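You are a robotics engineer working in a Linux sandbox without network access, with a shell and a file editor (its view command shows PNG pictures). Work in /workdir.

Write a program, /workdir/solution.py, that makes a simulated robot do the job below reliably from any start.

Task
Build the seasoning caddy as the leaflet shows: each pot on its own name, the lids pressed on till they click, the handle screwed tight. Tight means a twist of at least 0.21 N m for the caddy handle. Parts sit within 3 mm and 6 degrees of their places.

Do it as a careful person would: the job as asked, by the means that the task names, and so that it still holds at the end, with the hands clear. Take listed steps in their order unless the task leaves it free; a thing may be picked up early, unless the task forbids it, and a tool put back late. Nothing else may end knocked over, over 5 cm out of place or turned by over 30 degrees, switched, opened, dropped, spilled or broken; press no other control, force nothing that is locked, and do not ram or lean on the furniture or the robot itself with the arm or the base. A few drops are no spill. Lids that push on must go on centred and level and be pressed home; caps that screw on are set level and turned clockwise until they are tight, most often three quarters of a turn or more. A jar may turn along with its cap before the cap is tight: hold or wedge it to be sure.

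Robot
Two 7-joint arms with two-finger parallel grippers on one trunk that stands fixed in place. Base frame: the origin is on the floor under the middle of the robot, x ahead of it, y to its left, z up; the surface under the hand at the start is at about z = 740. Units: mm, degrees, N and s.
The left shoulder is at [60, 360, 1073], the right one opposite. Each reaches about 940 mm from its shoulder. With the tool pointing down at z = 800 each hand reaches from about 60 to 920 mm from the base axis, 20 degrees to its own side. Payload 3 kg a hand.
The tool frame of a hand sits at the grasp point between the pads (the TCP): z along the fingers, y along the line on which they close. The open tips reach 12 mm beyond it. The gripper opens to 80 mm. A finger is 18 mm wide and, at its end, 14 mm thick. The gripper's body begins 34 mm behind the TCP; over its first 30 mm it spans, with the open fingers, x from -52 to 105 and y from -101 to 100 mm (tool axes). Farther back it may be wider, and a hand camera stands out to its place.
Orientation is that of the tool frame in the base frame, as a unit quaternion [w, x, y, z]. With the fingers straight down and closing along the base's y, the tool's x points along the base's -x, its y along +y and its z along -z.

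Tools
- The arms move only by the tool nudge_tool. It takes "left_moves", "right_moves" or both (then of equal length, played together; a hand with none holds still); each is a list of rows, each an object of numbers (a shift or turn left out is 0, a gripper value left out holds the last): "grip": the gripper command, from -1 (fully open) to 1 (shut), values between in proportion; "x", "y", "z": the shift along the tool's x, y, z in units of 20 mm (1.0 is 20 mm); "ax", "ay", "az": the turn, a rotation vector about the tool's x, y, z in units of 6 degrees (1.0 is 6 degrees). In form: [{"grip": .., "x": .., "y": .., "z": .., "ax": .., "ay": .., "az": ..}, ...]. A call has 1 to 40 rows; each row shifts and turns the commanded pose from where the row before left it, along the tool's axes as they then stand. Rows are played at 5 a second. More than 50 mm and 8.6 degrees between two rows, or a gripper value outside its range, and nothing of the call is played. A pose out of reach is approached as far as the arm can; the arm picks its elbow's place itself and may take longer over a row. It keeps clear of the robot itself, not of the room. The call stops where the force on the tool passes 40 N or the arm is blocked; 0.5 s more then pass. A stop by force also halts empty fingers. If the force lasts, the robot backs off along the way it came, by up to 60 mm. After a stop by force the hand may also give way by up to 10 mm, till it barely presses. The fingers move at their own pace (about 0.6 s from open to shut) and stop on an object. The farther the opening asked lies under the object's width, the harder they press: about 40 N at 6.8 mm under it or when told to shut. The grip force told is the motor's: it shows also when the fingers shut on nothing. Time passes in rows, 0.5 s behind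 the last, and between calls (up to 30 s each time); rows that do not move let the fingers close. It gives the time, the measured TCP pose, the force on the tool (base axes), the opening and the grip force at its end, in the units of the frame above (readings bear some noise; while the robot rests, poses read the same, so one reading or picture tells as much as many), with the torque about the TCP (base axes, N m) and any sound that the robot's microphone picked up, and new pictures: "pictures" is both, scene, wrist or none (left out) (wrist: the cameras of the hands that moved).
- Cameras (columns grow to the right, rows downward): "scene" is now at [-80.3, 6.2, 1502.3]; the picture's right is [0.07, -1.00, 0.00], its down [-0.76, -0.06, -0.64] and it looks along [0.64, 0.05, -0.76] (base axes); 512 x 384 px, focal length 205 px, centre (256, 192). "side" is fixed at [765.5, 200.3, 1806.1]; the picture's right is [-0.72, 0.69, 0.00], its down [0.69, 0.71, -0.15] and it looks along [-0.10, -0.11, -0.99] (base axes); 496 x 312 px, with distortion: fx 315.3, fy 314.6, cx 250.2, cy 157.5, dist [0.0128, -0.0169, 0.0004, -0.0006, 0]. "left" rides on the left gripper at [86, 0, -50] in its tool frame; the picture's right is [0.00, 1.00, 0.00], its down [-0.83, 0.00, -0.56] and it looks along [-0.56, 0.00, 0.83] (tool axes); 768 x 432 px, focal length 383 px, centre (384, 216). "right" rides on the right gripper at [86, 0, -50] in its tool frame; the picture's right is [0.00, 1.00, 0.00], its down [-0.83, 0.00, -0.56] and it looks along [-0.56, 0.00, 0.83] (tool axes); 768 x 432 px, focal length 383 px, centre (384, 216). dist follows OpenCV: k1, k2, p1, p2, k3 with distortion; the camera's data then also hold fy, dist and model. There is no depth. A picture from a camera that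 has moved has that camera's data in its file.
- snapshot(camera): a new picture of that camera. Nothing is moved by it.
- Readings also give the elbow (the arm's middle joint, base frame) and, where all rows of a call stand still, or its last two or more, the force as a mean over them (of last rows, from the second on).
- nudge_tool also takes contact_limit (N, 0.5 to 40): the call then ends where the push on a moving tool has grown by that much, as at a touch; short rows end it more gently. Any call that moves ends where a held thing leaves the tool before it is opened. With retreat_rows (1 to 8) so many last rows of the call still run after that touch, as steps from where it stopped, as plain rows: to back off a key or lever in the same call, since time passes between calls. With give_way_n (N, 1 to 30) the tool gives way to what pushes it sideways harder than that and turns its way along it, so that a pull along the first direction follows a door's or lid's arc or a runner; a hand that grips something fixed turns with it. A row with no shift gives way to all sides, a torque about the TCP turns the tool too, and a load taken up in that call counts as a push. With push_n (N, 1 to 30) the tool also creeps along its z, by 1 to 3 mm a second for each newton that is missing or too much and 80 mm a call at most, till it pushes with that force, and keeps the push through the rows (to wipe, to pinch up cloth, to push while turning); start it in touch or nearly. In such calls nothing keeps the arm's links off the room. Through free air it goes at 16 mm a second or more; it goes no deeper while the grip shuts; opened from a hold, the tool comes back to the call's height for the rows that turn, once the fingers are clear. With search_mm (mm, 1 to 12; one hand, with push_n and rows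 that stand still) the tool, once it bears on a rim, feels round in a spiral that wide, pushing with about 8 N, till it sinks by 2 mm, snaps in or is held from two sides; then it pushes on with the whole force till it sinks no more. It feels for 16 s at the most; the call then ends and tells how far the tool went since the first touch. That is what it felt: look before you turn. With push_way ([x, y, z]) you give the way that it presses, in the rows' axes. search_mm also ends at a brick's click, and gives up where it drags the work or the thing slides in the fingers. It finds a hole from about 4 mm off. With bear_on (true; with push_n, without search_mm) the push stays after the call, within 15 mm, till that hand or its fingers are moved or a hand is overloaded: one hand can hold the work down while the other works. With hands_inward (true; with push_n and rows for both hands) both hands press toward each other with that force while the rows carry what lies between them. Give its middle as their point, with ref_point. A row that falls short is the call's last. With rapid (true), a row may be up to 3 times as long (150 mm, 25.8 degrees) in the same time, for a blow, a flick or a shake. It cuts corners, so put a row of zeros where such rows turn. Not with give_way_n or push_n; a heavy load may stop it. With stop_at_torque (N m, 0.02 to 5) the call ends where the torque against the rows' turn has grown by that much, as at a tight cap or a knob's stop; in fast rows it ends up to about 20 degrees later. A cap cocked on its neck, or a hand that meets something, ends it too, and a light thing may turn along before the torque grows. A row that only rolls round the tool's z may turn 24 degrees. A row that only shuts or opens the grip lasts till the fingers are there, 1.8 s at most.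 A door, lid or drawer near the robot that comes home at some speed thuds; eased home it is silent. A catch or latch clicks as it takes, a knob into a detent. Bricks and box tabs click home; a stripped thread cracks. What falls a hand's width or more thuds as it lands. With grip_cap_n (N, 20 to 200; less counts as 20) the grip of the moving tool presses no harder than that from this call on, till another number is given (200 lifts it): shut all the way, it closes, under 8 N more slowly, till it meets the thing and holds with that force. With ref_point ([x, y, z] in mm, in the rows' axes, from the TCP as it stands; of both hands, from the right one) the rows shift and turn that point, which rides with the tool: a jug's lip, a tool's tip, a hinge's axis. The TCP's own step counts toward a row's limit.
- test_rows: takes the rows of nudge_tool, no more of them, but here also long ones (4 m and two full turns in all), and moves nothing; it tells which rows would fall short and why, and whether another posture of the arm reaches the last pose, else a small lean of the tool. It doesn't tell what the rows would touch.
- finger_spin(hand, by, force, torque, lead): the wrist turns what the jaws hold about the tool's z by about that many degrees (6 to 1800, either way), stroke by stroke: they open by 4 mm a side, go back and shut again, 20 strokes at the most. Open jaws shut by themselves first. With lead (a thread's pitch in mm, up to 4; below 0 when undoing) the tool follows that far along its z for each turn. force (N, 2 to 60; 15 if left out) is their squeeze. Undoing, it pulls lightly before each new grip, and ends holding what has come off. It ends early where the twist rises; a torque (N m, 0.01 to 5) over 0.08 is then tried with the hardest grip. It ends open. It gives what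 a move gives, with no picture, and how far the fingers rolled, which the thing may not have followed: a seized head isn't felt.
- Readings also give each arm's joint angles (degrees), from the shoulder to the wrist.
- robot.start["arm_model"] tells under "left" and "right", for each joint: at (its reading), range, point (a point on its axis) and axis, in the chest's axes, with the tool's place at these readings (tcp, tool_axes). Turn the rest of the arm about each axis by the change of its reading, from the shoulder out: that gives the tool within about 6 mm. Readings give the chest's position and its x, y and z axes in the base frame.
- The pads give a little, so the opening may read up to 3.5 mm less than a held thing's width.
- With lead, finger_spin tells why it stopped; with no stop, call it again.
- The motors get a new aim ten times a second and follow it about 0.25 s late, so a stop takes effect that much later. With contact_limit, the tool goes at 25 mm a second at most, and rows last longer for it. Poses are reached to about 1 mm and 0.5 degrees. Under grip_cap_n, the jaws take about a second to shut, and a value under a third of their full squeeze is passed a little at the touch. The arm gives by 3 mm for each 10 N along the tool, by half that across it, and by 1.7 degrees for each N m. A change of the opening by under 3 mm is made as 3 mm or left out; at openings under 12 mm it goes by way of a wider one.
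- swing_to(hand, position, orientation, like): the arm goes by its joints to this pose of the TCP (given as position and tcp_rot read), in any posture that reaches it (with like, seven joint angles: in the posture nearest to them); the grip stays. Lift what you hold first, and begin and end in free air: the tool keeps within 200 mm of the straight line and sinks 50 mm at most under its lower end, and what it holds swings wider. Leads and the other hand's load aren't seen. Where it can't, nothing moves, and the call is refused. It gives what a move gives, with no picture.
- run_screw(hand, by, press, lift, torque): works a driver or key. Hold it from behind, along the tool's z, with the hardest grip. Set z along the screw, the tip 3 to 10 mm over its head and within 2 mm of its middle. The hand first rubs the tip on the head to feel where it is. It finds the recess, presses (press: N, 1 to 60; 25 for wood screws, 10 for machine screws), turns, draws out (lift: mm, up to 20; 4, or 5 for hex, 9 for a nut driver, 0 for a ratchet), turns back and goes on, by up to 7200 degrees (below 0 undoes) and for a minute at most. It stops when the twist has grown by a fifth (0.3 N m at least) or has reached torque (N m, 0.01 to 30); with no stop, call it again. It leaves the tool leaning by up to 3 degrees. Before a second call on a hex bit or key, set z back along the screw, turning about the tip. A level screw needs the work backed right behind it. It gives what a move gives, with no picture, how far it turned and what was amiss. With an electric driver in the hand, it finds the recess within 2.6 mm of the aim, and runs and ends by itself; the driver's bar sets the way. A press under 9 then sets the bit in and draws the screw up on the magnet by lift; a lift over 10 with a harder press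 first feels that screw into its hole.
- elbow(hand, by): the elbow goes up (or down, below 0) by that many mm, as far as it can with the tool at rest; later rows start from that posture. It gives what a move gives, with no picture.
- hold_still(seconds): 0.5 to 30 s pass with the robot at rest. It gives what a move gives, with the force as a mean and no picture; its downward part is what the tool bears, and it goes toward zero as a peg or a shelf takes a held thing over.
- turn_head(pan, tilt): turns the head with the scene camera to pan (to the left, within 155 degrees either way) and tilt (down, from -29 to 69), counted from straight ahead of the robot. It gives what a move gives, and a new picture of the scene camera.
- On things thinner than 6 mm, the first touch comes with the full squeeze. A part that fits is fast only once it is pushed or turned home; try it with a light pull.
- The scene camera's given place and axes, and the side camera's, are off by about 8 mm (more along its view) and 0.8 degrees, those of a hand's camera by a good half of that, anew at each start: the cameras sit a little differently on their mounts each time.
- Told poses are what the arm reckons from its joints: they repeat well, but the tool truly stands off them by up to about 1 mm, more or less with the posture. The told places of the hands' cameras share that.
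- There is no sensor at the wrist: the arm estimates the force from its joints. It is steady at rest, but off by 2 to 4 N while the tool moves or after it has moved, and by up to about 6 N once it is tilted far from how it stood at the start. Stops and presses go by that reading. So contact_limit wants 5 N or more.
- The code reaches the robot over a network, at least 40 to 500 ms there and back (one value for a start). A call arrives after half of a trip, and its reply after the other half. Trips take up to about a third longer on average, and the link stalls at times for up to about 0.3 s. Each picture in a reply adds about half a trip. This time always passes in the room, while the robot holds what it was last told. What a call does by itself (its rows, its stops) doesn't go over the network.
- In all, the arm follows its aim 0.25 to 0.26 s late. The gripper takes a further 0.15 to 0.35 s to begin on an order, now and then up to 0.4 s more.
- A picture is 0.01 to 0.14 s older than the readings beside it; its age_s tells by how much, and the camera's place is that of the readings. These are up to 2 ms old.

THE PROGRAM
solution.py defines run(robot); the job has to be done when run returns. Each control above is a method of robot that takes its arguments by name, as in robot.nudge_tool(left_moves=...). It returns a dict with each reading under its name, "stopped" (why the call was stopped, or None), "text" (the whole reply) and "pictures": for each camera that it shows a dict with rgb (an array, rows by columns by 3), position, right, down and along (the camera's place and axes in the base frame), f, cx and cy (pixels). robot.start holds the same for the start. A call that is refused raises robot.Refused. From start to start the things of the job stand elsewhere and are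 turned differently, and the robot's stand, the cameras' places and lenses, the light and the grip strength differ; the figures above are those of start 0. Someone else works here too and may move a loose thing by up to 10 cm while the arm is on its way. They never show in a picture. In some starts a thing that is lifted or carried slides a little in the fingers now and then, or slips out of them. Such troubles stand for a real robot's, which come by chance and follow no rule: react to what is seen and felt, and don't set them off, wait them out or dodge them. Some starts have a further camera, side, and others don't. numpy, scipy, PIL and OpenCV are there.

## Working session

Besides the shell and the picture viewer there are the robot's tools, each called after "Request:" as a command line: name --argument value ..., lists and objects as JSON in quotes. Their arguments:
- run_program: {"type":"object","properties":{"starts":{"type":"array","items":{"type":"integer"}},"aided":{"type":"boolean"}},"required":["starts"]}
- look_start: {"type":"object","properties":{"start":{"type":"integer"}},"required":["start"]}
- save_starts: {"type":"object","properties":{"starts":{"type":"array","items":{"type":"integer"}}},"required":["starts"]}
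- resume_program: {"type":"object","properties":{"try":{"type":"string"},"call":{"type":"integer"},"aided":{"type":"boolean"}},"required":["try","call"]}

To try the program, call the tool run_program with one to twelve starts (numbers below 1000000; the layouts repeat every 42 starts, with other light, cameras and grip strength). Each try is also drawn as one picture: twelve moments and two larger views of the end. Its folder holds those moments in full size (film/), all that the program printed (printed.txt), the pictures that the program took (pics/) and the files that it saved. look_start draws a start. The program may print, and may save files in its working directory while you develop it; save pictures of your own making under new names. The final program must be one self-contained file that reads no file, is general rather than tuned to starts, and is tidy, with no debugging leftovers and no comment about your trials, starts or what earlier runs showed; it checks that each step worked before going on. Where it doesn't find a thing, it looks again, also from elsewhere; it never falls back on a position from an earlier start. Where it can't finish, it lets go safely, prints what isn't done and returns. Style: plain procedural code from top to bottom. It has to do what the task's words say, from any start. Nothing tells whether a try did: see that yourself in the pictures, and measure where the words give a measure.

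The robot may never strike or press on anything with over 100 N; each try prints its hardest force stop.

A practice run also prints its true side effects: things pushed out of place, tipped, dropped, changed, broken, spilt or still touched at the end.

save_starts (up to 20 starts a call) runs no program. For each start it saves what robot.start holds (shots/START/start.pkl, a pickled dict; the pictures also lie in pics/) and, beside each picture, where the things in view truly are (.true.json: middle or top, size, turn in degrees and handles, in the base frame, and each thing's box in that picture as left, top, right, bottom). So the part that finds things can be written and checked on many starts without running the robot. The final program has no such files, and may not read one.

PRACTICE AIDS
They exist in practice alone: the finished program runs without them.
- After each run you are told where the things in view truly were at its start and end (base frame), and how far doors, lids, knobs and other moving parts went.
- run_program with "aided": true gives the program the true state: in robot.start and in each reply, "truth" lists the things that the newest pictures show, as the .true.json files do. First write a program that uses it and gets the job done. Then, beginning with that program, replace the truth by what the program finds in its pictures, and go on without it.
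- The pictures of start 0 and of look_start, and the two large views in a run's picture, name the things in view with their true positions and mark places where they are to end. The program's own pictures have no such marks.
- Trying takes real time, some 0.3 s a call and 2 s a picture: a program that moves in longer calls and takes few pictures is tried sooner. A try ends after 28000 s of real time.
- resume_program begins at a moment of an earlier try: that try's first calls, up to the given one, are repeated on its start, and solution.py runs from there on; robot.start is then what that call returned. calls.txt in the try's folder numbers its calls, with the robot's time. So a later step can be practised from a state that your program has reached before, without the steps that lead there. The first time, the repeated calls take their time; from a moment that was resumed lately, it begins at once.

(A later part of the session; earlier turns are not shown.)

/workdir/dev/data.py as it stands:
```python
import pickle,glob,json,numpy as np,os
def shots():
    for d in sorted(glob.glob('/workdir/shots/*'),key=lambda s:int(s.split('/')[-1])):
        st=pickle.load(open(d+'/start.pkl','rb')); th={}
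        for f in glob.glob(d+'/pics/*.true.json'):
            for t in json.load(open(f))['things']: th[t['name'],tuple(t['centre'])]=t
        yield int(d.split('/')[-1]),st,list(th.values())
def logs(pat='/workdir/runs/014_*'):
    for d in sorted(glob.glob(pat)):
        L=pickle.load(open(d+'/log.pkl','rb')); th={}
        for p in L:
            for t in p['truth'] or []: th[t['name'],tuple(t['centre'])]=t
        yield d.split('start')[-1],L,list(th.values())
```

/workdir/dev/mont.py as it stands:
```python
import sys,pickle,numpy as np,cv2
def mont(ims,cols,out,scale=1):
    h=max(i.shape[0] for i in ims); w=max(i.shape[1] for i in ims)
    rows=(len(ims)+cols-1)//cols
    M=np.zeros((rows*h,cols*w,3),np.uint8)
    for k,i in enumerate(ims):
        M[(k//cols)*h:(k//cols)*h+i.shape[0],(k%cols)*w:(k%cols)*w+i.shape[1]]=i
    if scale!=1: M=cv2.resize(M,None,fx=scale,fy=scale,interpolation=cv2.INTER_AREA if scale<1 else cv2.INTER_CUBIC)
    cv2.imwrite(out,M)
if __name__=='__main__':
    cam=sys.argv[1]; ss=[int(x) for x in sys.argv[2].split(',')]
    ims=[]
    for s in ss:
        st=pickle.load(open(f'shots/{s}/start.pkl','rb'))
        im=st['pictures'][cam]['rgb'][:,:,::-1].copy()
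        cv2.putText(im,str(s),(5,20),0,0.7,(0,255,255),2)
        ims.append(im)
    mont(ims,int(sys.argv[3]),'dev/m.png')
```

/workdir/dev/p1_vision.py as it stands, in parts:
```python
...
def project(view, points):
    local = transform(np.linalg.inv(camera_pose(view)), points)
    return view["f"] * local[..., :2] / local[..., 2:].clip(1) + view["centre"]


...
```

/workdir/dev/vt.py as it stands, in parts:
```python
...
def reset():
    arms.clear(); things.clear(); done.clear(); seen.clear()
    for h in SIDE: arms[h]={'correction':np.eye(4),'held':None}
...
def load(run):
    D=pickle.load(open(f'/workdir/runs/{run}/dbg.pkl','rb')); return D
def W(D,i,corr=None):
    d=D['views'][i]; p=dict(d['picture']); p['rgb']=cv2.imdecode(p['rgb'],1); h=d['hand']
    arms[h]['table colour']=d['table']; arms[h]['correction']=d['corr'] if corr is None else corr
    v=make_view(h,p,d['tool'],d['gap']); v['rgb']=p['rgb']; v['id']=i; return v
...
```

Request:
run_program --starts '[20,9,15,0]' --aided true

```text
start 20: the program ran to its end; ended at 636 s after 363 calls; force stops 0; side effects: none; picture: runs/028_start20/film.png
truly, at the start (base frame, mm): caddy base middle [670.0, 80.0, 766.0], turned -90.0 degrees; caddy well plate middle [815.0, -266.0, 741.0], turned 10.0 degrees; chilli seasoning pot middle [848.0, 369.0, 775.0], turned -102.0 degrees; sugar seasoning pot middle [604.0, 296.0, 775.0], turned -114.0 degrees; peanut seasoning pot middle [498.0, 27.0, 775.0], turned -65.0 degrees; herb seasoning pot middle [718.0, 258.0, 775.0], turned 30.0 degrees; seasoning pot lid middle [690.0, 341.0, 754.0], turned 84.0 degrees; seasoning pot lid middle [479.0, 139.0, 754.0], turned 47.0 degrees; seasoning pot lid middle [790.0, -100.0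, 754.0], turned 19.0 degrees; seasoning pot lid middle [801.0, 7.0, 754.0], turned -164.0 degrees; caddy handle middle [612.0, -17.0, 754.0], turned -89.0 degrees; wooden plate rest middle [607.0, -174.0, 747.0], turned -100.0 degrees; wooden peg stand middle [620.0, -305.0, 751.0], turned -90.0 degrees
truly, at the end (base frame, mm): caddy base middle [670.0, 80.0, 766.0], turned -90.0 degrees; caddy well plate middle [669.0, 80.0, 777.0], turned 90.0 degrees; chilli seasoning pot middle [627.0, 123.0, 782.0], turned 48.0 degrees; sugar seasoning pot middle [832.0, 247.0, 767.0], turned -174.0 degrees; peanut seasoning pot middle [712.0, 122.0, 782.0], turned -110.0 degrees; herb seasoning pot middle [712.0, 38.0, 782.0], turned 15.0 degrees; seasoning pot lid middle [690.0, 341.0, 754.0], turned 84.0 degrees; seasoning pot lid middle [479.0, 139.0, 754.0], turned 47.0 degrees; seasoning pot lid middle [790.0, -100.0, 754.0], turned 19.0 degrees; seasoning pot lid middle [801.0, 7.0, 754.0], turned -164.0 degrees; caddy handle middle [612.0, -19.0, 754.0], turned -89.0 degrees; wooden peg stand middle [620.0, -305.0, 751.0], turned -90.0 degrees
Not done: sugar pot, lid 1, lid 2, lid 3, lid 4, handle
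cpu 146 views 107 time 635.6 done 4 elbow 129 surveys 10 270 slip sugar pot [653. 265. 891.]

start 9: the program ran to its end; ended at 1393 s after 675 calls; force stops 0; side effects: none; picture: runs/028_start9/film.png
truly, at the start (base frame, mm): caddy base middle [791.0, -71.0, 766.0], turned 86.0 degrees; caddy well plate middle [429.0, -151.0, 741.0], turned 124.0 degrees; chilli seasoning pot middle [617.0, 401.0, 775.0], turned 154.0 degrees; sugar seasoning pot middle [788.0, 80.0, 775.0], turned 52.0 degrees; peanut seasoning pot middle [549.0, 239.0, 775.0], turned -68.0 degrees; herb seasoning pot middle [630.0, -8.0, 775.0], turned -70.0 degrees; seasoning pot lid middle [768.0, 185.0, 754.0], turned 141.0 degrees; seasoning pot lid middle [655.0, 225.0, 754.0], turned -83.0 degrees; seasoning pot lid middle [885.0, -421.0, 754.0], turned -81.0 degrees; seasoning pot lid middle [623.0, -99.0, 754.0], turned 4.0 degrees; caddy handle middle [779.0, -231.0, 754.0], turned 10.0 degrees; wooden plate rest middle [680.0, -270.0, 747.0], turned -90.0 degrees; wooden peg stand middle [670.0, -405.0, 751.0], turned -90.0 degrees
truly, at the end (base frame, mm): caddy base middle [792.0, -72.0, 766.0], turned 86.0 degrees; caddy well plate middle [793.0, -73.0, 777.0], turned 176.0 degrees; chilli seasoning pot middle [832.0, -118.0, 782.0], turned -32.0 degrees; sugar seasoning pot middle [838.0, -34.0, 782.0], turned 48.0 degrees; peanut seasoning pot middle [749.0, -112.0, 782.0], turned -72.0 degrees; herb seasoning pot middle [754.0, -28.0, 782.0], turned -89.0 degrees; seasoning pot lid middle [754.0, -28.0, 824.0], turned 61.0 degrees; seasoning pot lid middle [749.0, -112.0, 824.0], turned 78.0 degrees; seasoning pot lid middle [833.0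, -118.0, 824.0], turned -85.0 degrees; seasoning pot lid middle [838.0, -34.0, 824.0], turned 179.0 degrees; caddy handle middle [792.0, -72.0, 837.0], turned -27.0 degrees; wooden peg stand middle [670.0, -405.0, 751.0], turned -90.0 degrees
The caddy is built.
cpu 76 views 86 time 1392.8 done 10 elbow 233 surveys 4 twist 0.35 top 896.11

start 15: the program ran to its end; ended at 1477 s after 973 calls; force stops 0; side effects: none; picture: runs/028_start15/film.png
truly, at the start (base frame, mm): caddy base middle [784.0, -78.0, 766.0], turned 75.0 degrees; caddy well plate middle [482.0, -283.0, 741.0], turned 73.0 degrees; chilli seasoning pot middle [851.0, 302.0, 775.0], turned -73.0 degrees; sugar seasoning pot middle [671.0, 82.0, 775.0], turned -24.0 degrees; peanut seasoning pot middle [581.0, 87.0, 775.0], turned -4.0 degrees; herb seasoning pot middle [471.0, 95.0, 775.0], turned -133.0 degrees; seasoning pot lid middle [609.0, 357.0, 754.0], turned 98.0 degrees; seasoning pot lid middle [658.0, 203.0, 754.0], turned -101.0 degrees; seasoning pot lid middle [839.0, -257.0, 754.0], turned -77.0 degrees; seasoning pot lid middle [929.0, -376.0, 754.0], turned -104.0 degrees; caddy handle middle [778.0, -413.0, 754.0], turned 24.0 degrees
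truly, at the end (base frame, mm): caddy base middle [785.0, -79.0, 766.0], turned 75.0 degrees; caddy well plate middle [785.0, -79.0, 777.0], turned 75.0 degrees; chilli seasoning pot middle [815.0, -131.0, 782.0], turned -14.0 degrees; sugar seasoning pot middle [838.0, -50.0, 782.0], turned -118.0 degrees; peanut seasoning pot middle [733.0, -109.0, 782.0], turned -19.0 degrees; herb seasoning pot middle [755.0, -27.0, 782.0], turned 167.0 degrees; seasoning pot lid middle [755.0, -27.0, 824.0], turned -97.0 degrees; seasoning pot lid middle [815.0, -131.0, 824.0], turned -132.0 degrees; seasoning pot lid middle [838.0, -50.0, 824.0], turned -120.0 degrees; seasoning pot lid middle [930.0, -374.0, 754.0], turned -99.0 degrees; caddy handle middle [778.0, -413.0, 754.0], turned 24.0 degrees; wooden peg stand middle [670.0, -455.0, 751.0], turned -90.0 degrees
Not done: lid 2, handle
cpu 133 views 185 time 1477.3 done 8 elbow 262 surveys 13 155 slip sugar pot [704.  55. 889.] 155 thud 348 slip herb pot [471.  95. 892.]

start 0: the program ran to its end; ended at 1063 s after 596 calls; force stops 0; side effects: none; picture: runs/028_start0/film.png
truly, at the start (base frame, mm): caddy base middle [723.0, 199.0, 766.0], turned 13.0 degrees; caddy well plate middle [530.0, -132.0, 755.0], turned -103.0 degrees; chilli seasoning pot middle [541.0, 440.0, 775.0], turned -150.0 degrees; sugar seasoning pot middle [791.0, 414.0, 775.0], turned 5.0 degrees; peanut seasoning pot middle [513.0, 175.0, 775.0], turned -124.0 degrees; herb seasoning pot middle [694.0, 454.0, 775.0], turned 140.0 degrees; seasoning pot lid middle [517.0, 303.0, 754.0], turned 15.0 degrees; seasoning pot lid middle [487.0, 38.0, 754.0], turned 6.0 degrees; seasoning pot lid middle [703.0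, -332.0, 754.0], turned 89.0 degrees; seasoning pot lid middle [713.0, -170.0, 754.0], turned 39.0 degrees; caddy handle middle [387.0, -83.0, 754.0], turned 106.0 degrees; wooden plate rest middle [538.0, -164.0, 747.0], turned -89.0 degrees; wooden peg stand middle [620.0, -305.0, 751.0], turned -90.0 degrees; caddy leaflet middle [947.0, 98.0, 873.0], turned -89.0 degrees
truly, at the end (base frame, mm): caddy base middle [718.0, 208.0, 766.0], turned 8.0 degrees; caddy well plate middle [718.0, 208.0, 777.0], turned -82.0 degrees; chilli seasoning pot middle [683.0, 161.0, 782.0], turned -172.0 degrees; sugar seasoning pot middle [766.0, 173.0, 782.0], turned -14.0 degrees; peanut seasoning pot middle [670.0, 245.0, 782.0], turned -145.0 degrees; herb seasoning pot middle [754.0, 257.0, 782.0], turned 59.0 degrees; seasoning pot lid middle [754.0, 257.0, 824.0], turned -2.0 degrees; seasoning pot lid middle [766.0, 173.0, 824.0], turned 15.0 degrees; seasoning pot lid middle [670.0, 245.0, 824.0], turned -52.0 degrees; seasoning pot lid middle [683.0, 161.0, 824.0], turned -27.0 degrees; caddy handle middle [718.0, 208.0, 837.0], turned 34.0 degrees; wooden peg stand middle [620.0, -305.0, 751.0], turned -90.0 degrees; wooden plate rest middle [539.0, -163.0, 747.0], turned -89.0 degrees
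The caddy is built.
cpu 64 views 86 time 1062.8 done 10 elbow 42 surveys 4 166 slip sugar pot [783. 297. 891.] 166 thud 455 slip lid 1 [517. 304. 881.] twist 0.35 top 895.90
```

```bash
cd /workdir
sed -n '/slip\|left the tool/,$p' runs/028_start20/trace.txt | head -48 | cut -c1-190; grep -B3 -A1 ELBOW runs/028_start20/trace.txt | head -12 | cut -c1-200;  grep -B2 -A1 ELBOW runs/028_start0/trace.txt | head -30 | cut -c1-200
```

```text
   270      . l 3   [653.  264.6 890.9] F [-0.8, 0.0, -1.4] M 0.06 gap 43.0 0.1 stopped in row 3 (left hand): the held thing left the tool; the commanded pose is now the measured one 
   270   < insert = False
   271     . l 1 -0.95  [653.1 264.4 890.5] F [-0.7, 0.6, -0.9] M -0.07 gap 78.0 0.1  
   273  < fit_part = False
   273  > survey
   274     . l 1 -1.0  [652.7 264.2 935.4] F [-0.1, 0.4, -1.4] M -0.05 gap 78.0 0.1  
   286     . r 1 -1.0  [ 400.2 -400.3 1074.7] F [-0.7, 0.2, -0.2] M 0.0 gap 80.0 0.0  
   299   measure  plate #39 q0.91 step [ 1.4  0.  -0.   0.   0.   0.1] at [668.5  79.4 777.5] tilt 0.0 truth-est [ 1.5 -0.4 -0.5] tilt 0
   299   < find_standing_pot chilli pot = (0.74 <[847.5 370.  740. ] y0.0 t0.0>)
   299   measure  chilli pot #39 q1.00 step [-0.6 -0.5  0.   0.  -0.   0. ] at [846.9 369.5 775. ] tilt 0.0 truth-est [ 1.1 -0.5 -0. ] tilt 0
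   299   < find_standing_pot sugar pot = (0.77 <[760. 685. 740.] y0.0 t0.0>)
   299   measure  sugar pot #39 q0.20 step [-3.6 -5.  -0.   0.  -0.   0. ] at [756.4 680.  775. ] tilt 0.0 truth-est [  75.6 -433.    -8. ] tilt 90
   299   < find_in_seat sugar pot = (0.85 <[627.5 122.5 747. ] y-90.0 t0.0>)
   299   measure  sugar pot #39 q0.14 step [ 7.9 -6.1  0.2 -0.  -0.  -0. ] at [621.4 114.6 782.2] tilt 0.0 truth-est [210.6 132.4 -15.2] tilt 90
   299   < find_in_seat sugar pot = (0.87 <[627.5  40.  747. ] y-90.0 t0.0>)
   299   measure  sugar pot #39 q0.12 step [ 7.2 -3.7 -0.  -0.  -0.  -0. ] at [623.8  32.8 782. ] tilt 0.0 truth-est [208.2 214.2 -15. ] tilt 90
   299   < find_lying_pot sugar pot = (0.92 <[842.2 146.4 767. ] y96.0 t90.0>)
   299   measure  sugar pot #39 q0.79 step [-0.1  0.3 -0.3 -0.2  0.   0. ] at [838.1 180.9 767.1] tilt 90.0 truth-est [-6.1 66.1 -0.1] tilt 90
   299   < find_lid {} = (1.00 <[477.5 140.  740. ] y0.0 t0.0>)
   299   measure  lid 1 #39 q1.00 step [ 1.1 -0.9 -0.7 -0.  -0.   0. ] at [478.6 139.1 753.3] tilt 0.0 truth-est [ 0.4 -0.1  0.7] tilt 0
   299   < find_lid {} = (1.00 <[687.5 342.5 740. ] y0.0 t0.0>)
   299   measure  lid 2 #39 q1.00 step [ 0.9 -0.5 -0.4  0.  -0.   0. ] at [688.4 342.  753.6] tilt 0.0 truth-est [ 1.6 -1.   0.4] tilt 0
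   299   < find_lid {} = (0.99 <[ 787.5 -100.   740. ] y0.0 t0.0>)
   299   measure  lid 3 #39 q0.97 step [ 1.9  0.1 -0.6 -0.  -0.  -0. ] at [789.4 -99.9 753.4] tilt 0.0 truth-est [ 0.6 -0.1  0.6] tilt 0
   299   < find_lid {} = (0.93 <[800.    7.5 740. ] y0.0 t0.0>)
   299   measure  lid 4 #39 q1.00 step [-0.1  0.2 -0.6  0.  -0.  -0. ] at [799.9   7.7 753.4] tilt 0.0 truth-est [ 1.1 -0.7  0.6] tilt 0
   299   < find_lying_handle {} = (0.84 <[669.5 -20.  752. ] y180.0 t87.7>)
   299   < find_standing_handle {} = (0.43 <[1027.5  372.5  740. ] y0.0 t0.0>)
   299   measure  handle #39 q0.77 step [ 0.2 -3.3 -1.5 -2.4 -0.2  0. ] at [612.6 -19.1 754.2] tilt 87.5 truth-est [-0.6  0.1 -0.2] tilt 88
   299  < survey = None
   299  > fit_part sugar pot
   299   < tick_off sugar pot = False
   299   > pass_on sugar pot ()
   299   < pass_on = False
   299  < fit_part = False
   299  > survey
   315     . r 1 -1.0  [ 400.2 -300.3 1073.3] F [0.3, 0.4, 0.0] M 0.04 gap 80.0 0.0  
   317      . r 1  {'hand': 'right'} [ 399.7 -299.8 1074.2] F [0.0, 0.6, 0.1] M 0.03 gap 80.0 0.1  
   317   < swing right = None
   329     . l 1 -1.0  [ 400.2  399.1 1074.3] F [-1.2, -0.2, -0.9] M 0.08 gap 78.0 0.1  
   344   measure  plate #47 q0.94 step [-0.2 -0.1 -0.   0.  -0.  -0.1] at [668.4  79.6 777.5] tilt 0.0 truth-est [ 1.6 -0.6 -0.5] tilt 0
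   344   < find_standing_pot chilli pot = (0.85 <[847.5 370.  740. ] y0.0 t0.0>)
   344   measure  chilli pot #47 q1.00 step [-0.5 -0.8 -0.   0.  -0.  -0. ] at [847.  369.2 775. ] tilt 0.0 truth-est [ 1.  -0.2  0. ] tilt 0
   344   < find_standing_pot sugar pot = (0.71 <[595.  687.5 740. ] y0.0 t0.0>)
   344   measure  sugar pot #47 q0.21 step [ 2.3  6.2  0.   0.   0.  -0. ] at [597.3 693.7 775. ] tilt 0.0 truth-est [ 234.7 -446.7   -8. ] tilt 90
   344   < find_in_seat sugar pot = (0.73 <[627.5 122.5 747. ] y-90.0 t0.0>)
   344   measure  sugar pot #47 q0.10 step [ 2.2 -3.8  0.   0.  -0.   0. ] at [623.7 120.3 782. ] tilt 0.0 truth-est [208.3 126.7 -15. ] tilt 90
   344   < find_in_seat sugar pot = (1.01 <[627.5  35.  747. ] y-90.0 t0.0>)
    44   measure  base #10 q1.00 step [ 6.8 -0.9  2.7 -0.1 -0.1  0.3] at [664.2  73.2 768.7] tilt 0.2 truth-est [ 5.8  6.8 -2.7] tilt 0
    48   measure  base #11 q1.00 step [-2.4 -3.   2.7  0.  -0.2  0.2] at [662.   82.5 768.7] tilt 0.2 truth-est [ 8.  -2.5 -2.7] tilt 0
    48  < calibrate right = True
    54   ELBOW 129 nudge_tool [-33.9, -438.2, 1376.0] [399.3, -399.4, 1074.5] [22.6, -34.4, -25.6, 146.3, -14.1, 75.9, 6.9]
    58   measure  base #12 q1.00 step [ 0.7 -2.3 -2.7 -0.4  0.3 -0.2] at [666.5  78.4 763.3] tilt 0.5 truth-est [3.5 1.6 2.7] tilt 0
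--
    68  > fit_part plate
    68   < tick_off plate = False
    68   > pick plate (3.94 right (3 64.50 80) 0 315 <[668.5  80.1 776. ] y-89.9 t0.0> 135)
    80    ELBOW 130 nudge_tool [-33.8, -438.0, 1375.7] [399.3, -399.5, 1074.5] [22.5, -34.4, -25.5, 146.3, -14.1, 75.9, 6.9]
    80      . r 1 -1.0 {'grip_cap_n': 200} [ 399.3 -399.5 1074.5] F [-0.9, -0.5, -1.3] M 0.04 gap 80.0 0.0  
    84        . l 1  {'hand': 'left'} [668.3  78.7 990.6] F [-1.7, 0.4, -1.2] M 0.03 gap 80.0 0.0  
    62   measure  base #11 q0.97 step [ 8.5 -1.2 -4.1  0.2  0.1  1.6] at [726.1 203.  761.9] tilt 0.3 truth-est [-3.1 -4.   4.1] tilt 0
    62  < calibrate right = True
    68   ELBOW 42 nudge_tool [-28.2, -513.0, 1348.0] [398.4, -399.5, 1075.8] [41.9, -42.5, -41.4, 145.4, -25.0, 80.6, 17.7]
    73   measure  base #12 q1.00 step [-2.4  3.  -4.7  0.3  0.4 -0.2] at [719.3 201.6 761.3] tilt 0.5 truth-est [ 3.7 -2.6  4.7] tilt 0
--
   170  > survey
   170     . l 1 -1.0  [781.9 296.5 935.9] F [1.5, 0.7, -1.4] M 0.17 gap 78.0 0.1  
   188   ELBOW 44 nudge_tool [-28.2, -511.0, 1348.8] [398.4, -399.3, 1076.0] [41.6, -42.2, -41.1, 145.4, -24.8, 80.6, 17.7]
   188     . r 1 -1.0  [ 398.4 -399.3 1076. ] F [0.3, 1.1, -1.6] M 0.11 gap 80.0 0.1  
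   190   ELBOW 44 nudge_tool [-28.2, -511.0, 1348.8] [398.5, -399.4, 1076.0] [41.6, -42.2, -41.1, 145.4, -24.8, 80.6, 17.7]
   192      . r 1  {'hand': 'right'} [ 399.8 -400.1 1075.5] F [1.3, -0.1, -0.4] M 0.04 gap 80.0 0.0  
```

```bash
cd /workdir; grep -n "fit_part\|> survey\|left the\|pass_on\|< pick\|< insert\|< locate.*False\|press_home\|tick" runs/028_start15/trace.txt | cut -c1-130 | grep -v "True$" | grep -v "tick_off" | head -60
```

```text
38:    70  > fit_part plate
65:   129  > fit_part sugar pot
80:   155      . r 15   [704.4  55.2 888.8] F [0.5, 0.7, -0.8] M 0.06 gap 0.0 24.3 stopped in row 4 (right hand): the held thing l
81:   155   < insert = False
83:   158  < fit_part = False
84:   158  > survey
110:   182  > fit_part sugar pot
134:   228  > fit_part chilli pot
136:   228   > pass_on chilli pot ((18.95 left (58 54 78) 10 0 <[540. -40. 740.] y0.0 t0.0> 210) (19.05 left (58 54 78) 10 0 <[ 54
154:   275  > fit_part chilli pot
182:   326  > fit_part herb pot
197:   348      . r 3   [471.4  95.1 891.9] F [0.4, -0.1, -1.4] M 0.19 gap 43.1 0.0 stopped in row 3 (right hand): the held thing 
198:   348   < insert = False
200:   352  < fit_part = False
201:   352  > survey
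221:   374  > fit_part herb pot
245:   419  > fit_part peanut pot
269:   453  > fit_part lid 4
334:   543   < insert = False
340:   558  < fit_part = False
341:   558  > survey
357:   583  > fit_part lid 4
377:   620   > press_home right 0
394:   640  > fit_part lid 3
414:   670   > press_home right 1
429:   688  > fit_part lid 1
449:   726   > press_home left 2
465:   744  > fit_part lid 2
485:   781   < insert = False
491:   796  < fit_part = False
492:   796  > survey
506:   830  > fit_part lid 2
524:   864   < insert = False
530:   880  < fit_part = False
531:   880  > survey
541:   912  > fit_part lid 2
561:   947   < insert = False
567:   962  < fit_part = False
568:   962  > survey
578:   993  > fit_part lid 2
596:  1029   < insert = False
602:  1043  < fit_part = False
603:  1043  > survey
613:  1074  > fit_part lid 2
633:  1110   < insert = False
639:  1125  < fit_part = False
640:  1125  > survey
650:  1156  > fit_part lid 2
670:  1193   < insert = False
676:  1208  < fit_part = False
677:  1208  > survey
687:  1234  > fit_part lid 2
707:  1270   < insert = False
713:  1285  < fit_part = False
714:  1285  > survey
724:  1311  > fit_part lid 2
742:  1344   < insert = False
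748:  1359  < fit_part = False
749:  1359  > survey
759:  1389  > fit_part lid 2
```

```bash
cd /workdir; sed -n '269,340p;465,486p' runs/028_start15/trace.txt | grep -v "inhand\|contact_limit" | cut -c1-180
```

```text
   453  > fit_part lid 4
   453   < tick_off lid 4 = False
   453   > pick lid 4 (62.73 right (25 15 38) 20 60 <[835.6 -50.1 810. ] y74.6 t0.0> 300)
   456      . r 1 0.050000000000000044 {'grip_cap_n': 200} [ 732.1 -109.3  880.9] F [-0.3, 0.0, -2.2] M 0.08 gap 38.2 0.2  
   458     measure  lid 4 #58 q1.00 step [ 0.2  1.  -0.1  0.  -0.  -0. ] at [ 838.7 -256.8  753.6] tilt 0.0 truth-est [ 0.3 -0.2  0.4] tilt 0
   458    < locate right = True
   468      . r 1 1.0  [ 839.1 -257.5  767.1] F [-2.2, 1.2, 4.5] M 0.06 gap 14.6 30.9  
   470    measure HELD lid 4 #59 q0.67 step [-0.4  0.2 -1.5  0.  -0.1 -0. ] at [ 837.9 -257.5  776.3] tilt 0.2 truth-est [ 0.1  0.5 -0.3] tilt 0
   470   < pick = True
   470   > insert right lid 4 300
   474    measure HELD lid 4 #60 q0.15 step [-2.4  2.4 -0.6 -0.   0.  -0. ] at [832.8 -49.4 883.6] tilt 0.1 truth-est [ 3.2 -1.6 -6.6] tilt 0
   474    measure  plate #60 q1.00 step [ 0.1  0.5  0.  -0.  -0.   0.1] at [783.5 -79.2 777.5] tilt 0.0 truth-est [ 0.5 -0.8 -0.5] tilt 0
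   474    measure  sugar pot #60 q0.78 step [-0.3 -0.1 -0.2  0.   0.  -0. ] at [835.2 -50.  781.8] tilt 0.0 truth-est [-0.2 -1.   0.2] tilt 0
   479    < lower right = 8.24
   481    measure HELD lid 4 #61 q0.11 step [-2.7  1.4  0.5  0.   0.  -0. ] at [832.1 -49.3 884.6] tilt 0.2 truth-est [ 2.9 -0.7 -7.6] tilt 0
   481    measure  plate #61 q1.00 step [-0.3 -0.4  0.  -0.  -0.  -0.1] at [783.9 -79.5 777.5] tilt 0.0 truth-est [ 0.1 -0.5 -0.5] tilt 0
   481    measure  sugar pot #61 q0.80 step [ 0.8 -0.2 -0.1  0.   0.  -0. ] at [835.9 -49.5 781.9] tilt 0.0 truth-est [-0.9 -0.5  0.1] tilt 0
   486    < lower right = 8.74
   490    < lower right = 8.44
   495    < lower right = 8.44
   496    measure HELD lid 4 #62 q0.13 step [-2.2  2.   1.   0.   0.  -0. ] at [832.4 -49.1 883.7] tilt 0.2 truth-est [ 2.6 -0.9 -7.7] tilt 1
   496    measure  plate #62 q0.95 step [ 1.1 -0.6 -0.   0.   0.   0.6] at [784.7 -78.7 777.5] tilt 0.0 truth-est [ 0.3 -0.3 -0.5] tilt 0
   496    measure  sugar pot #62 q0.82 step [-0.6 -0.  -0.2  0.   0.  -0. ] at [836.  -49.4 781.8] tilt 0.0 truth-est [-1.  -0.6  0.2] tilt 0
   502    < lower right = 8.24
   503    measure HELD lid 4 #63 q0.09 step [-2.7  0.8  0.  -0.   0.  -0. ] at [833.  -49.3 883.9] tilt 0.1 truth-est [ 3.   0.3 -6.9] tilt 0
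   503    measure  plate #63 q1.00 step [-0.4  0.4  0.  -0.  -0.  -0.3] at [784.3 -79.  777.5] tilt 0.0 truth-est [ 0.7  0.  -0.5] tilt 0
   503    measure  sugar pot #63 q0.81 step [ 0.8 -0.2 -0.   0.   0.  -0. ] at [836.1 -48.7 782. ] tilt 0.0 truth-est [-0.1 -0.3  0. ] tilt 0
   507    < lower right = 8.44
   511    < lower right = 8.24
   514    < lower right = 8.54
   515    measure HELD lid 4 #64 q0.15 step [-3.5  1.3  0.5  0.   0.  -0. ] at [833.4 -49.  883.9] tilt 0.2 truth-est [ 3.6 -1.  -7.9] tilt 0
   515    measure  plate #64 q1.00 step [ 0.2 -0.1  0.  -0.  -0.  -0. ] at [784.5 -78.8 777.5] tilt 0.0 truth-est [ 0.5 -0.2 -0.5] tilt 0
   515    measure  sugar pot #64 q0.74 step [ 0.6 -1.5  0.1  0.   0.  -0. ] at [837.5 -49.  782.1] tilt 0.0 truth-est [-0.5 -1.  -0.1] tilt 0
   521    < lower right = 12.74
   525    < lower right = 8.74
   529    < lower right = 8.54
   531    measure HELD lid 4 #65 q0.13 step [-3.   1.3  0.6  0.   0.  -0. ] at [833.4 -49.1 884.8] tilt 0.4 truth-est [ 3.6 -0.9 -7.8] tilt 0
   531    measure  plate #65 q0.97 step [-0.1 -0.2  0.  -0.  -0.  -0.4] at [784.7 -79.  777.5] tilt 0.0 truth-est [ 0.3 -0.  -0.5] tilt 0
   531    measure  sugar pot #65 q0.77 step [-0.6 -1.2 -0.   0.   0.  -0. ] at [837.4 -50.6 782. ] tilt 0.0 truth-est [-0.4 -0.4  0. ] tilt 0
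   536    < lower right = 12.44
   539    < lower right = 8.44
   543    < lower right = 8.94
   543   < insert = False
   543   > set_down right ((<[ 838.7 -256.8  739.6] y60.0 t0.0> 0))
   556      . r 1 0.525  [ 839.3 -256.2  775.2] F [0.5, 0.7, -0.7] M 0.16 gap 19.2 0.0  
   557      . r 1 0.22499999999999998  [ 839.3 -256.2  775.3] F [0.5, 0.8, -0.8] M 0.15 gap 31.2 0.1  
   558   < set_down = True
   558  < fit_part = False
   744  > fit_part lid 2
   744   < tick_off lid 2 = False
   744   > pick lid 2 (139.68 right (25 15 38) -30 180 <[ 734.9 -109.2  810. ] y75.0 t0.0> 225)
   745      . r 1 0.050000000000000044 {'grip_cap_n': 200} [ 401.3 -401.2 1076. ] F [-0.6, 0.6, -0.6] M 0.09 gap 38.6 0.0  
   748        . l 1  {'hand': 'left'} [753.8 -27.5 990.8] F [1.0, 0.2, 0.5] M -0.03 gap 26.2 0.1  
   748     < swing left = None
   764     measure  lid 2 #86 q1.00 step [ 0.5  0.2 -0.6 -0.   0.  -0. ] at [ 928.5 -375.7  753.4] tilt 0.0 truth-est [ 0.5 -0.3  0.6] tilt 0
   764    < locate right = True
   773      . r 1 1.0  [ 929.4 -376.4  767.6] F [-2.5, -2.2, 3.4] M 0.12 gap 14.6 31.1  
   775    measure HELD lid 2 #87 q1.00 step [ 0.1 -0.2 -0.6 -0.   0.   0. ] at [ 928.3 -376.   775. ] tilt 0.2 truth-est [0.7 0.  1. ] tilt 0
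   775   < pick = True
   775   > insert right lid 2 225
   780      . r 32   [ 859.9 -284.7  897. ] F [-0.8, -1.4, -1.6] M 0.27 gap 14.2 30.8  {'right hand out of reach, approached as far as the arm can': 'row 12 (row 12: the arm is str
   781      . r 22   [ 858.1 -284.5  896.5] F [-0.3, -0.8, -2.1] M 0.24 gap 14.2 30.8  {'right hand out of reach, approached as far as the arm can': 'row 1 (row 1: the arm is stret
   781    measure HELD lid 2 #88 q1.00 step [ 0.6  0.2 -6.9 -0.   0.   0. ] at [ 857.9 -283.6  876.3] tilt 0.5 truth-est [ 0.1 -0.4  0.7] tilt 1
   781    measure  plate #88 q0.00 step [ 0. -0.  0.  0.  0. -0.] at [786.3 -79.5 777.5] tilt 0.0 truth-est [-1.3  0.5 -0.5] tilt 0
   781   < insert = False
   781   > set_down right ((<[ 928.5 -375.7  739.4] y-180.0 t0.0> 0))
```

```bash
cd /workdir; grep "measure  plate\|> fit_part\|slip\|left the" runs/028_start0/trace.txt | cut -c1-150 | awk 'NR>2' | head -50; grep -n "< find_lying_pot\|measure  sugar pot.*tilt 90.0\|pass_on sugar" runs/028_start20/trace.txt | cut -c1-150 | head -12
```

```text
   105     measure  plate #16 q1.00 step [ 0.8 -0.4  0.8  0.3  0.1 -0.1] at [ 530.6 -130.3  754.9] tilt 0.1 truth-est [-0.6 -1.7  0.1] tilt 0
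   143   measure  plate #19 q0.95 step [ 2.   2.1 -0.6 -0.1  0.1  0.1] at [724.8 203.7 776.9] tilt 0.1 truth-est [-0.8 -1.7  0.1] tilt 0
   143  > fit_part sugar pot
   166      . l 10   [782.6 296.7 891.2] F [1.6, 1.4, -0.9] M 0.07 gap 0.0 2.1 stopped in row 5 (left hand): the held thing left the tool; the command
   205   measure  plate #22 q0.90 step [ 0.8  1.8 -0.   0.   0.   0.1] at [723.7 203.1 777.5] tilt 0.0 truth-est [ 0.3 -1.1 -0.5] tilt 0
   205  > fit_part sugar pot
   240    measure  plate #32 q0.91 step [ 0.9  0.5 -0.  -0.   0.  -0. ] at [724.5 203.8 777.5] tilt 0.0 truth-est [-0.5 -1.8 -0.5] tilt 0
   256   measure  plate #33 q0.86 step [-0.2  0.1 -0.   0.   0.  -0.1] at [724.4 203.8 777.5] tilt 0.0 truth-est [-0.4 -1.8 -0.5] tilt 0
   256  > fit_part herb pot
   281    measure  plate #36 q0.95 step [ 0.5  0.1 -0.1  0.  -0.   0.2] at [724.8 204.  777.4] tilt 0.0 truth-est [-0.8 -2.  -0.4] tilt 0
   297   measure  plate #37 q0.94 step [ 0.1 -0.4 -0.1  0.  -0.  -0.1] at [725.  203.7 777.4] tilt 0.0 truth-est [-1.  -1.7 -0.4] tilt 0
   297  > fit_part chilli pot
   323    measure  plate #40 q0.97 step [-0.5 -0.2 -0.1 -0.  -0.   0.1] at [724.5 203.4 777.4] tilt 0.0 truth-est [-0.5 -1.4 -0.4] tilt 0
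   340   measure  plate #41 q0.98 step [-0.3  0.2 -0.1 -0.   0.   0. ] at [724.2 203.5 777.4] tilt 0.0 truth-est [-0.2 -1.5 -0.4] tilt 0
   340  > fit_part peanut pot
   363    measure  plate #44 q0.99 step [ 0.   0.3 -0.  -0.  -0.  -0. ] at [724.1 203.8 777.5] tilt 0.0 truth-est [-0.1 -1.8 -0.5] tilt 0
   380   measure  plate #45 q1.00 step [-0.2 -0.1 -0.1  0.   0.  -0. ] at [724.  203.7 777.4] tilt 0.0 truth-est [ 0.  -1.7 -0.4] tilt 0
   380  > fit_part lid 4
   407    measure  plate #48 q0.91 step [-0.  -0.3 -0.   0.  -0.  -0. ] at [724.  203.4 777.5] tilt 0.0 truth-est [-0.  -1.4 -0.5] tilt 0
   433   measure  plate #49 q0.92 step [ 0.5  0.1 -0.  -0.   0.   0.1] at [724.5 203.6 777.5] tilt 0.0 truth-est [-0.5 -1.6 -0.5] tilt 0
   433  > fit_part lid 1
   455      . l 5   [516.6 304.5 880.7] F [1.5, -0.1, -2.2] M 0.19 gap 0.0 30.9 stopped in row 5 (left hand): the held thing left the tool; the comman
   491   measure  plate #52 q0.87 step [-0.6 -0.4 -0.   0.  -0.  -0.1] at [724.  203.1 777.5] tilt 0.0 truth-est [-0.  -1.1 -0.5] tilt 0
   491  > fit_part lid 1
   528    measure  plate #62 q0.99 step [ 0.4  0.8 -0.1 -0.   0.  -0.1] at [724.2 204.  777.4] tilt 0.0 truth-est [-0.2 -2.  -0.4] tilt 0
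   555   measure  plate #63 q0.99 step [ 0.4 -0.1 -0.1  0.   0.  -0.3] at [724.6 204.  777.4] tilt 0.0 truth-est [-0.6 -2.  -0.4] tilt 0
   555  > fit_part lid 3
   589    measure  plate #66 q0.97 step [-0.8 -1.9 -0.   0.  -0.   0.6] at [724.2 201.9 777.5] tilt 0.0 truth-est [-0.2  0.1 -0.5] tilt 0
   619   measure  plate #67 q0.99 step [-0.3 -0.  -0.  -0.   0.  -0. ] at [723.9 201.8 777.5] tilt 0.0 truth-est [ 0.1  0.2 -0.5] tilt 0
   619  > fit_part lid 2
   655    measure  plate #70 q1.00 step [-0.4  0.8 -0.   0.   0.   0. ] at [723.4 202.5 777.5] tilt 0.0 truth-est [ 0.6 -0.5 -0.5] tilt 0
   682   measure  plate #71 q1.00 step [-0.1 -0.1 -0.1  0.  -0.   0. ] at [723.3 202.4 777.4] tilt 0.0 truth-est [ 0.7 -0.4 -0.4] tilt 0
   720   measure  plate #72 q0.88 step [ 1.1  0.9 -0.   0.  -0.  -0.2] at [724.2 203.5 777.5] tilt 0.0 truth-est [-0.2 -1.5 -0.5] tilt 0
   720  > fit_part handle
   786  > fit_part handle
   816    measure  plate #84 q1.00 step [ 0.4  0.1 -0.  -0.  -0.  -0. ] at [724.5 203.7 777.5] tilt 0.0 truth-est [-0.5 -1.7 -0.5] tilt 0
  1057   measure  plate #85 q0.92 step [-5.1  7.4 -0.  -0.  -0.  -5. ] at [717.8 209.7 777.5] tilt 0.0 truth-est [ 0.2 -1.7 -0.5] tilt 0
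171:   299   < find_lying_pot sugar pot = (0.92 <[842.2 146.4 767. ] y96.0 t90.0>)
172:   299   measure  sugar pot #39 q0.79 step [-0.1  0.3 -0.3 -0.2  0.   0. ] at [838.1 180.9 767.1] tilt 90.0 truth-est [-6.1 66.1 -0.1] tilt 90
187:   299   > pass_on sugar pot ()
204:   344   < find_lying_pot sugar pot = (0.92 <[839.7 146.4 767. ] y96.0 t90.0>)
205:   344   measure  sugar pot #47 q0.75 step [ 0.2 -1.9 -0.7 -0.3 -0.  -0. ] at [837.8 180.6 766.8] tilt 90.0 truth-est [-5.8 66.4  0.2] tilt 90
244:   395   > pass_on sugar pot ()
257:   430   < find_lying_pot sugar pot = (0.90 <[842.2 146.4 767. ] y96.0 t90.0>)
258:   430   measure  sugar pot #59 q0.82 step [-0.2  0.7 -0.4 -0.1 -0.   0. ] at [837.8 180.7 767.2] tilt 90.0 truth-est [-5.8 66.3 -0.2] tilt 90
273:   430   > pass_on sugar pot ()
286:   470   < find_lying_pot sugar pot = (0.98 <[973.7 -69.4 767. ] y-72.0 t90.0>)
309:   505   < find_lying_pot sugar pot = (0.93 <[842.2 146.4 767. ] y96.0 t90.0>)
310:   505   measure  sugar pot #75 q0.75 step [ 0.2 -0.2 -0.2 -0.9 -0.   0. ] at [838.3 180.9 766.8] tilt 90.0 truth-est [-6.3 66.1  0.2] tilt 90
```

```bash
cd /workdir; sed -n '/> screw_tight/,$p' runs/028_start0/trace.txt | cut -c1-150 | tail -42; cat > /tmp/a.py <<'E'
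exec(open('/workdir/dev/vt.py').read())
ims=[]
reset(); D=load('028_start20'); c=np.array([835,215,767.])
for i in range(39,47):
    v=W(D,i); p=project(v,c)
    if not((p>30)&(p<v['size']-30)).all(): continue
    im=cv2.getRectSubPix(v['rgb'][:,:,::-1].copy(),(200,200),tuple(map(float,p))); ims.append(cv2.resize(im,(350,350),interpolation=cv2.INTER_CUBIC)[::-1,::-1].copy())
mont(ims[:4],4,'/workdir/dev/m.png')
E
python3 /tmp/a.py
```

```text
   824   > screw_tight left
   825      . l 1 -0.10000000000000009  [723.6 201.9 885.8] F [0.8, -0.2, 0.1] M 0.28 gap 44.1 0.1  
   833      . l 1 1.0 {'grip_cap_n': 24} [724.7 203.3 883.7] F [1.1, -0.4, -1.1] M 0.21 gap 31.3 23.4  
   842      . l 1 -0.10000000000000009  [723.7 199.9 883.4] F [0.9, -0.4, 0.8] M 0.15 gap 44.4 0.1  
   852      . l 1 1.0 {'grip_cap_n': 24} [724.6 203.9 884.3] F [0.0, -0.2, -1.1] M 0.24 gap 31.0 23.9  
   860      . l 1 -0.10000000000000009  [723.8 199.9 883.6] F [1.3, 1.9, -1.2] M 0.2 gap 44.1 0.0  
   870      . l 1 1.0 {'grip_cap_n': 24} [724.7 203.9 883.9] F [1.7, 0.3, -0.9] M 0.12 gap 31.3 21.4  
   878      . l 1 -0.10000000000000009  [723.  199.3 883.4] F [1.8, -1.0, -0.4] M 0.08 gap 44.4 0.0  
   888      . l 1 1.0 {'grip_cap_n': 24} [724.  203.6 884. ] F [1.8, 1.4, -0.3] M 0.12 gap 31.0 23.6  
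   896      . l 1 -0.10000000000000009  [722.9 199.9 883.5] F [0.4, 0.4, -0.6] M 0.32 gap 44.1 0.0  
   906      . l 1 1.0 {'grip_cap_n': 24} [724.1 204.3 884.4] F [1.1, 2.7, 0.0] M 0.15 gap 31.3 23.4  
   915      . l 1 -0.10000000000000009  [722.9 198.9 883.9] F [1.7, 0.7, -0.3] M 0.4 gap 44.4 0.0  
   924      . l 1 1.0 {'grip_cap_n': 24} [724.  203.5 884.2] F [-3.0, -0.4, 0.2] M 0.2 gap 31.0 23.9  
   933      . l 1 -0.10000000000000009  [723.  200.3 883.9] F [1.5, 0.7, -1.1] M 0.19 gap 44.1 0.0  
   942      . l 1 1.0 {'grip_cap_n': 24} [723.8 203.8 883.1] F [-3.0, 0.1, -0.3] M 0.42 gap 31.3 23.7  
   951      . l 1 -0.10000000000000009  [722.9 199.8 882.9] F [2.0, 0.1, -1.3] M 0.08 gap 44.1 0.1  
   961      . l 1 1.0 {'grip_cap_n': 24} [723.7 203.4 884.8] F [-2.8, 0.8, 0.0] M 0.11 gap 31.0 23.5  
   969      . l 1 -0.10000000000000009  [723.1 200.5 884.3] F [1.3, 0.2, -1.3] M 0.28 gap 44.1 0.0  
   979      . l 1 1.0 {'grip_cap_n': 24} [723.9 204.1 883.9] F [-2.8, 0.9, -0.7] M 0.18 gap 31.0 24.1  
   988       . l 1 -0.10000000000000009  [723.4 202.7 884.3] F [1.0, -0.6, -1.0] M 0.14 gap 44.1 0.1  
  1014       . l 1 -0.10000000000000009  [724.3 203.4 883.4] F [-0.2, 0.2, -0.1] M 0.04 gap 44.1 0.1  
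  1022       . l 1 1.0 {'grip_cap_n': 34} [724.6 202.4 884.5] F [0.7, -3.3, -0.3] M 0.41 gap 30.7 30.1  
  1039       . l 1   [723.3 203.9 884.2] F [-5.2, -12.3, 6.8] M 0.68 gap 30.7 31.0  
  1040    < feel_twist left = 0.35
  1042       . l 1 -0.10000000000000009  [723.6 202.9 884.3] F [0.9, -0.4, -1.2] M 0.46 gap 43.8 0.1  
  1046       . l 1 1.0  [726.2 210.7 920.6] F [1.1, -0.4, -2.2] M 0.15 gap 0.0 24.9  
  1051        . l 8  {'contact_limit': 6} [724.5 204.  907.9] F [1.6, 0.4, -1.2] M 0.25 gap 0.0 24.9 touch 
  1051     < lower left = 3.90
  1052    < feel_top left = 895.90
  1052   < screw_tight = True
  1054     . l 1 -0.050000000000000044  [724.3 203.3 924.2] F [0.7, 0.2, -0.8] M 0.2 gap 42.3 0.1  
  1057   measure  plate #85 q0.92 step [-5.1  7.4 -0.  -0.  -0.  -5. ] at [717.8 209.7 777.5] tilt 0.0 truth-est [ 0.2 -1.7 -0.5] tilt 0
  1057   measure  handle #85 q0.75 step [ 0.4 -0.8 -1.3 -0.2 -0.4  0. ] at [717.9 209.1 836.2] tilt 0.4 truth-est [ 0.1 -1.1  0.8] tilt 0
  1057   < tick_off handle = True
  1057  < fit_part = True
```

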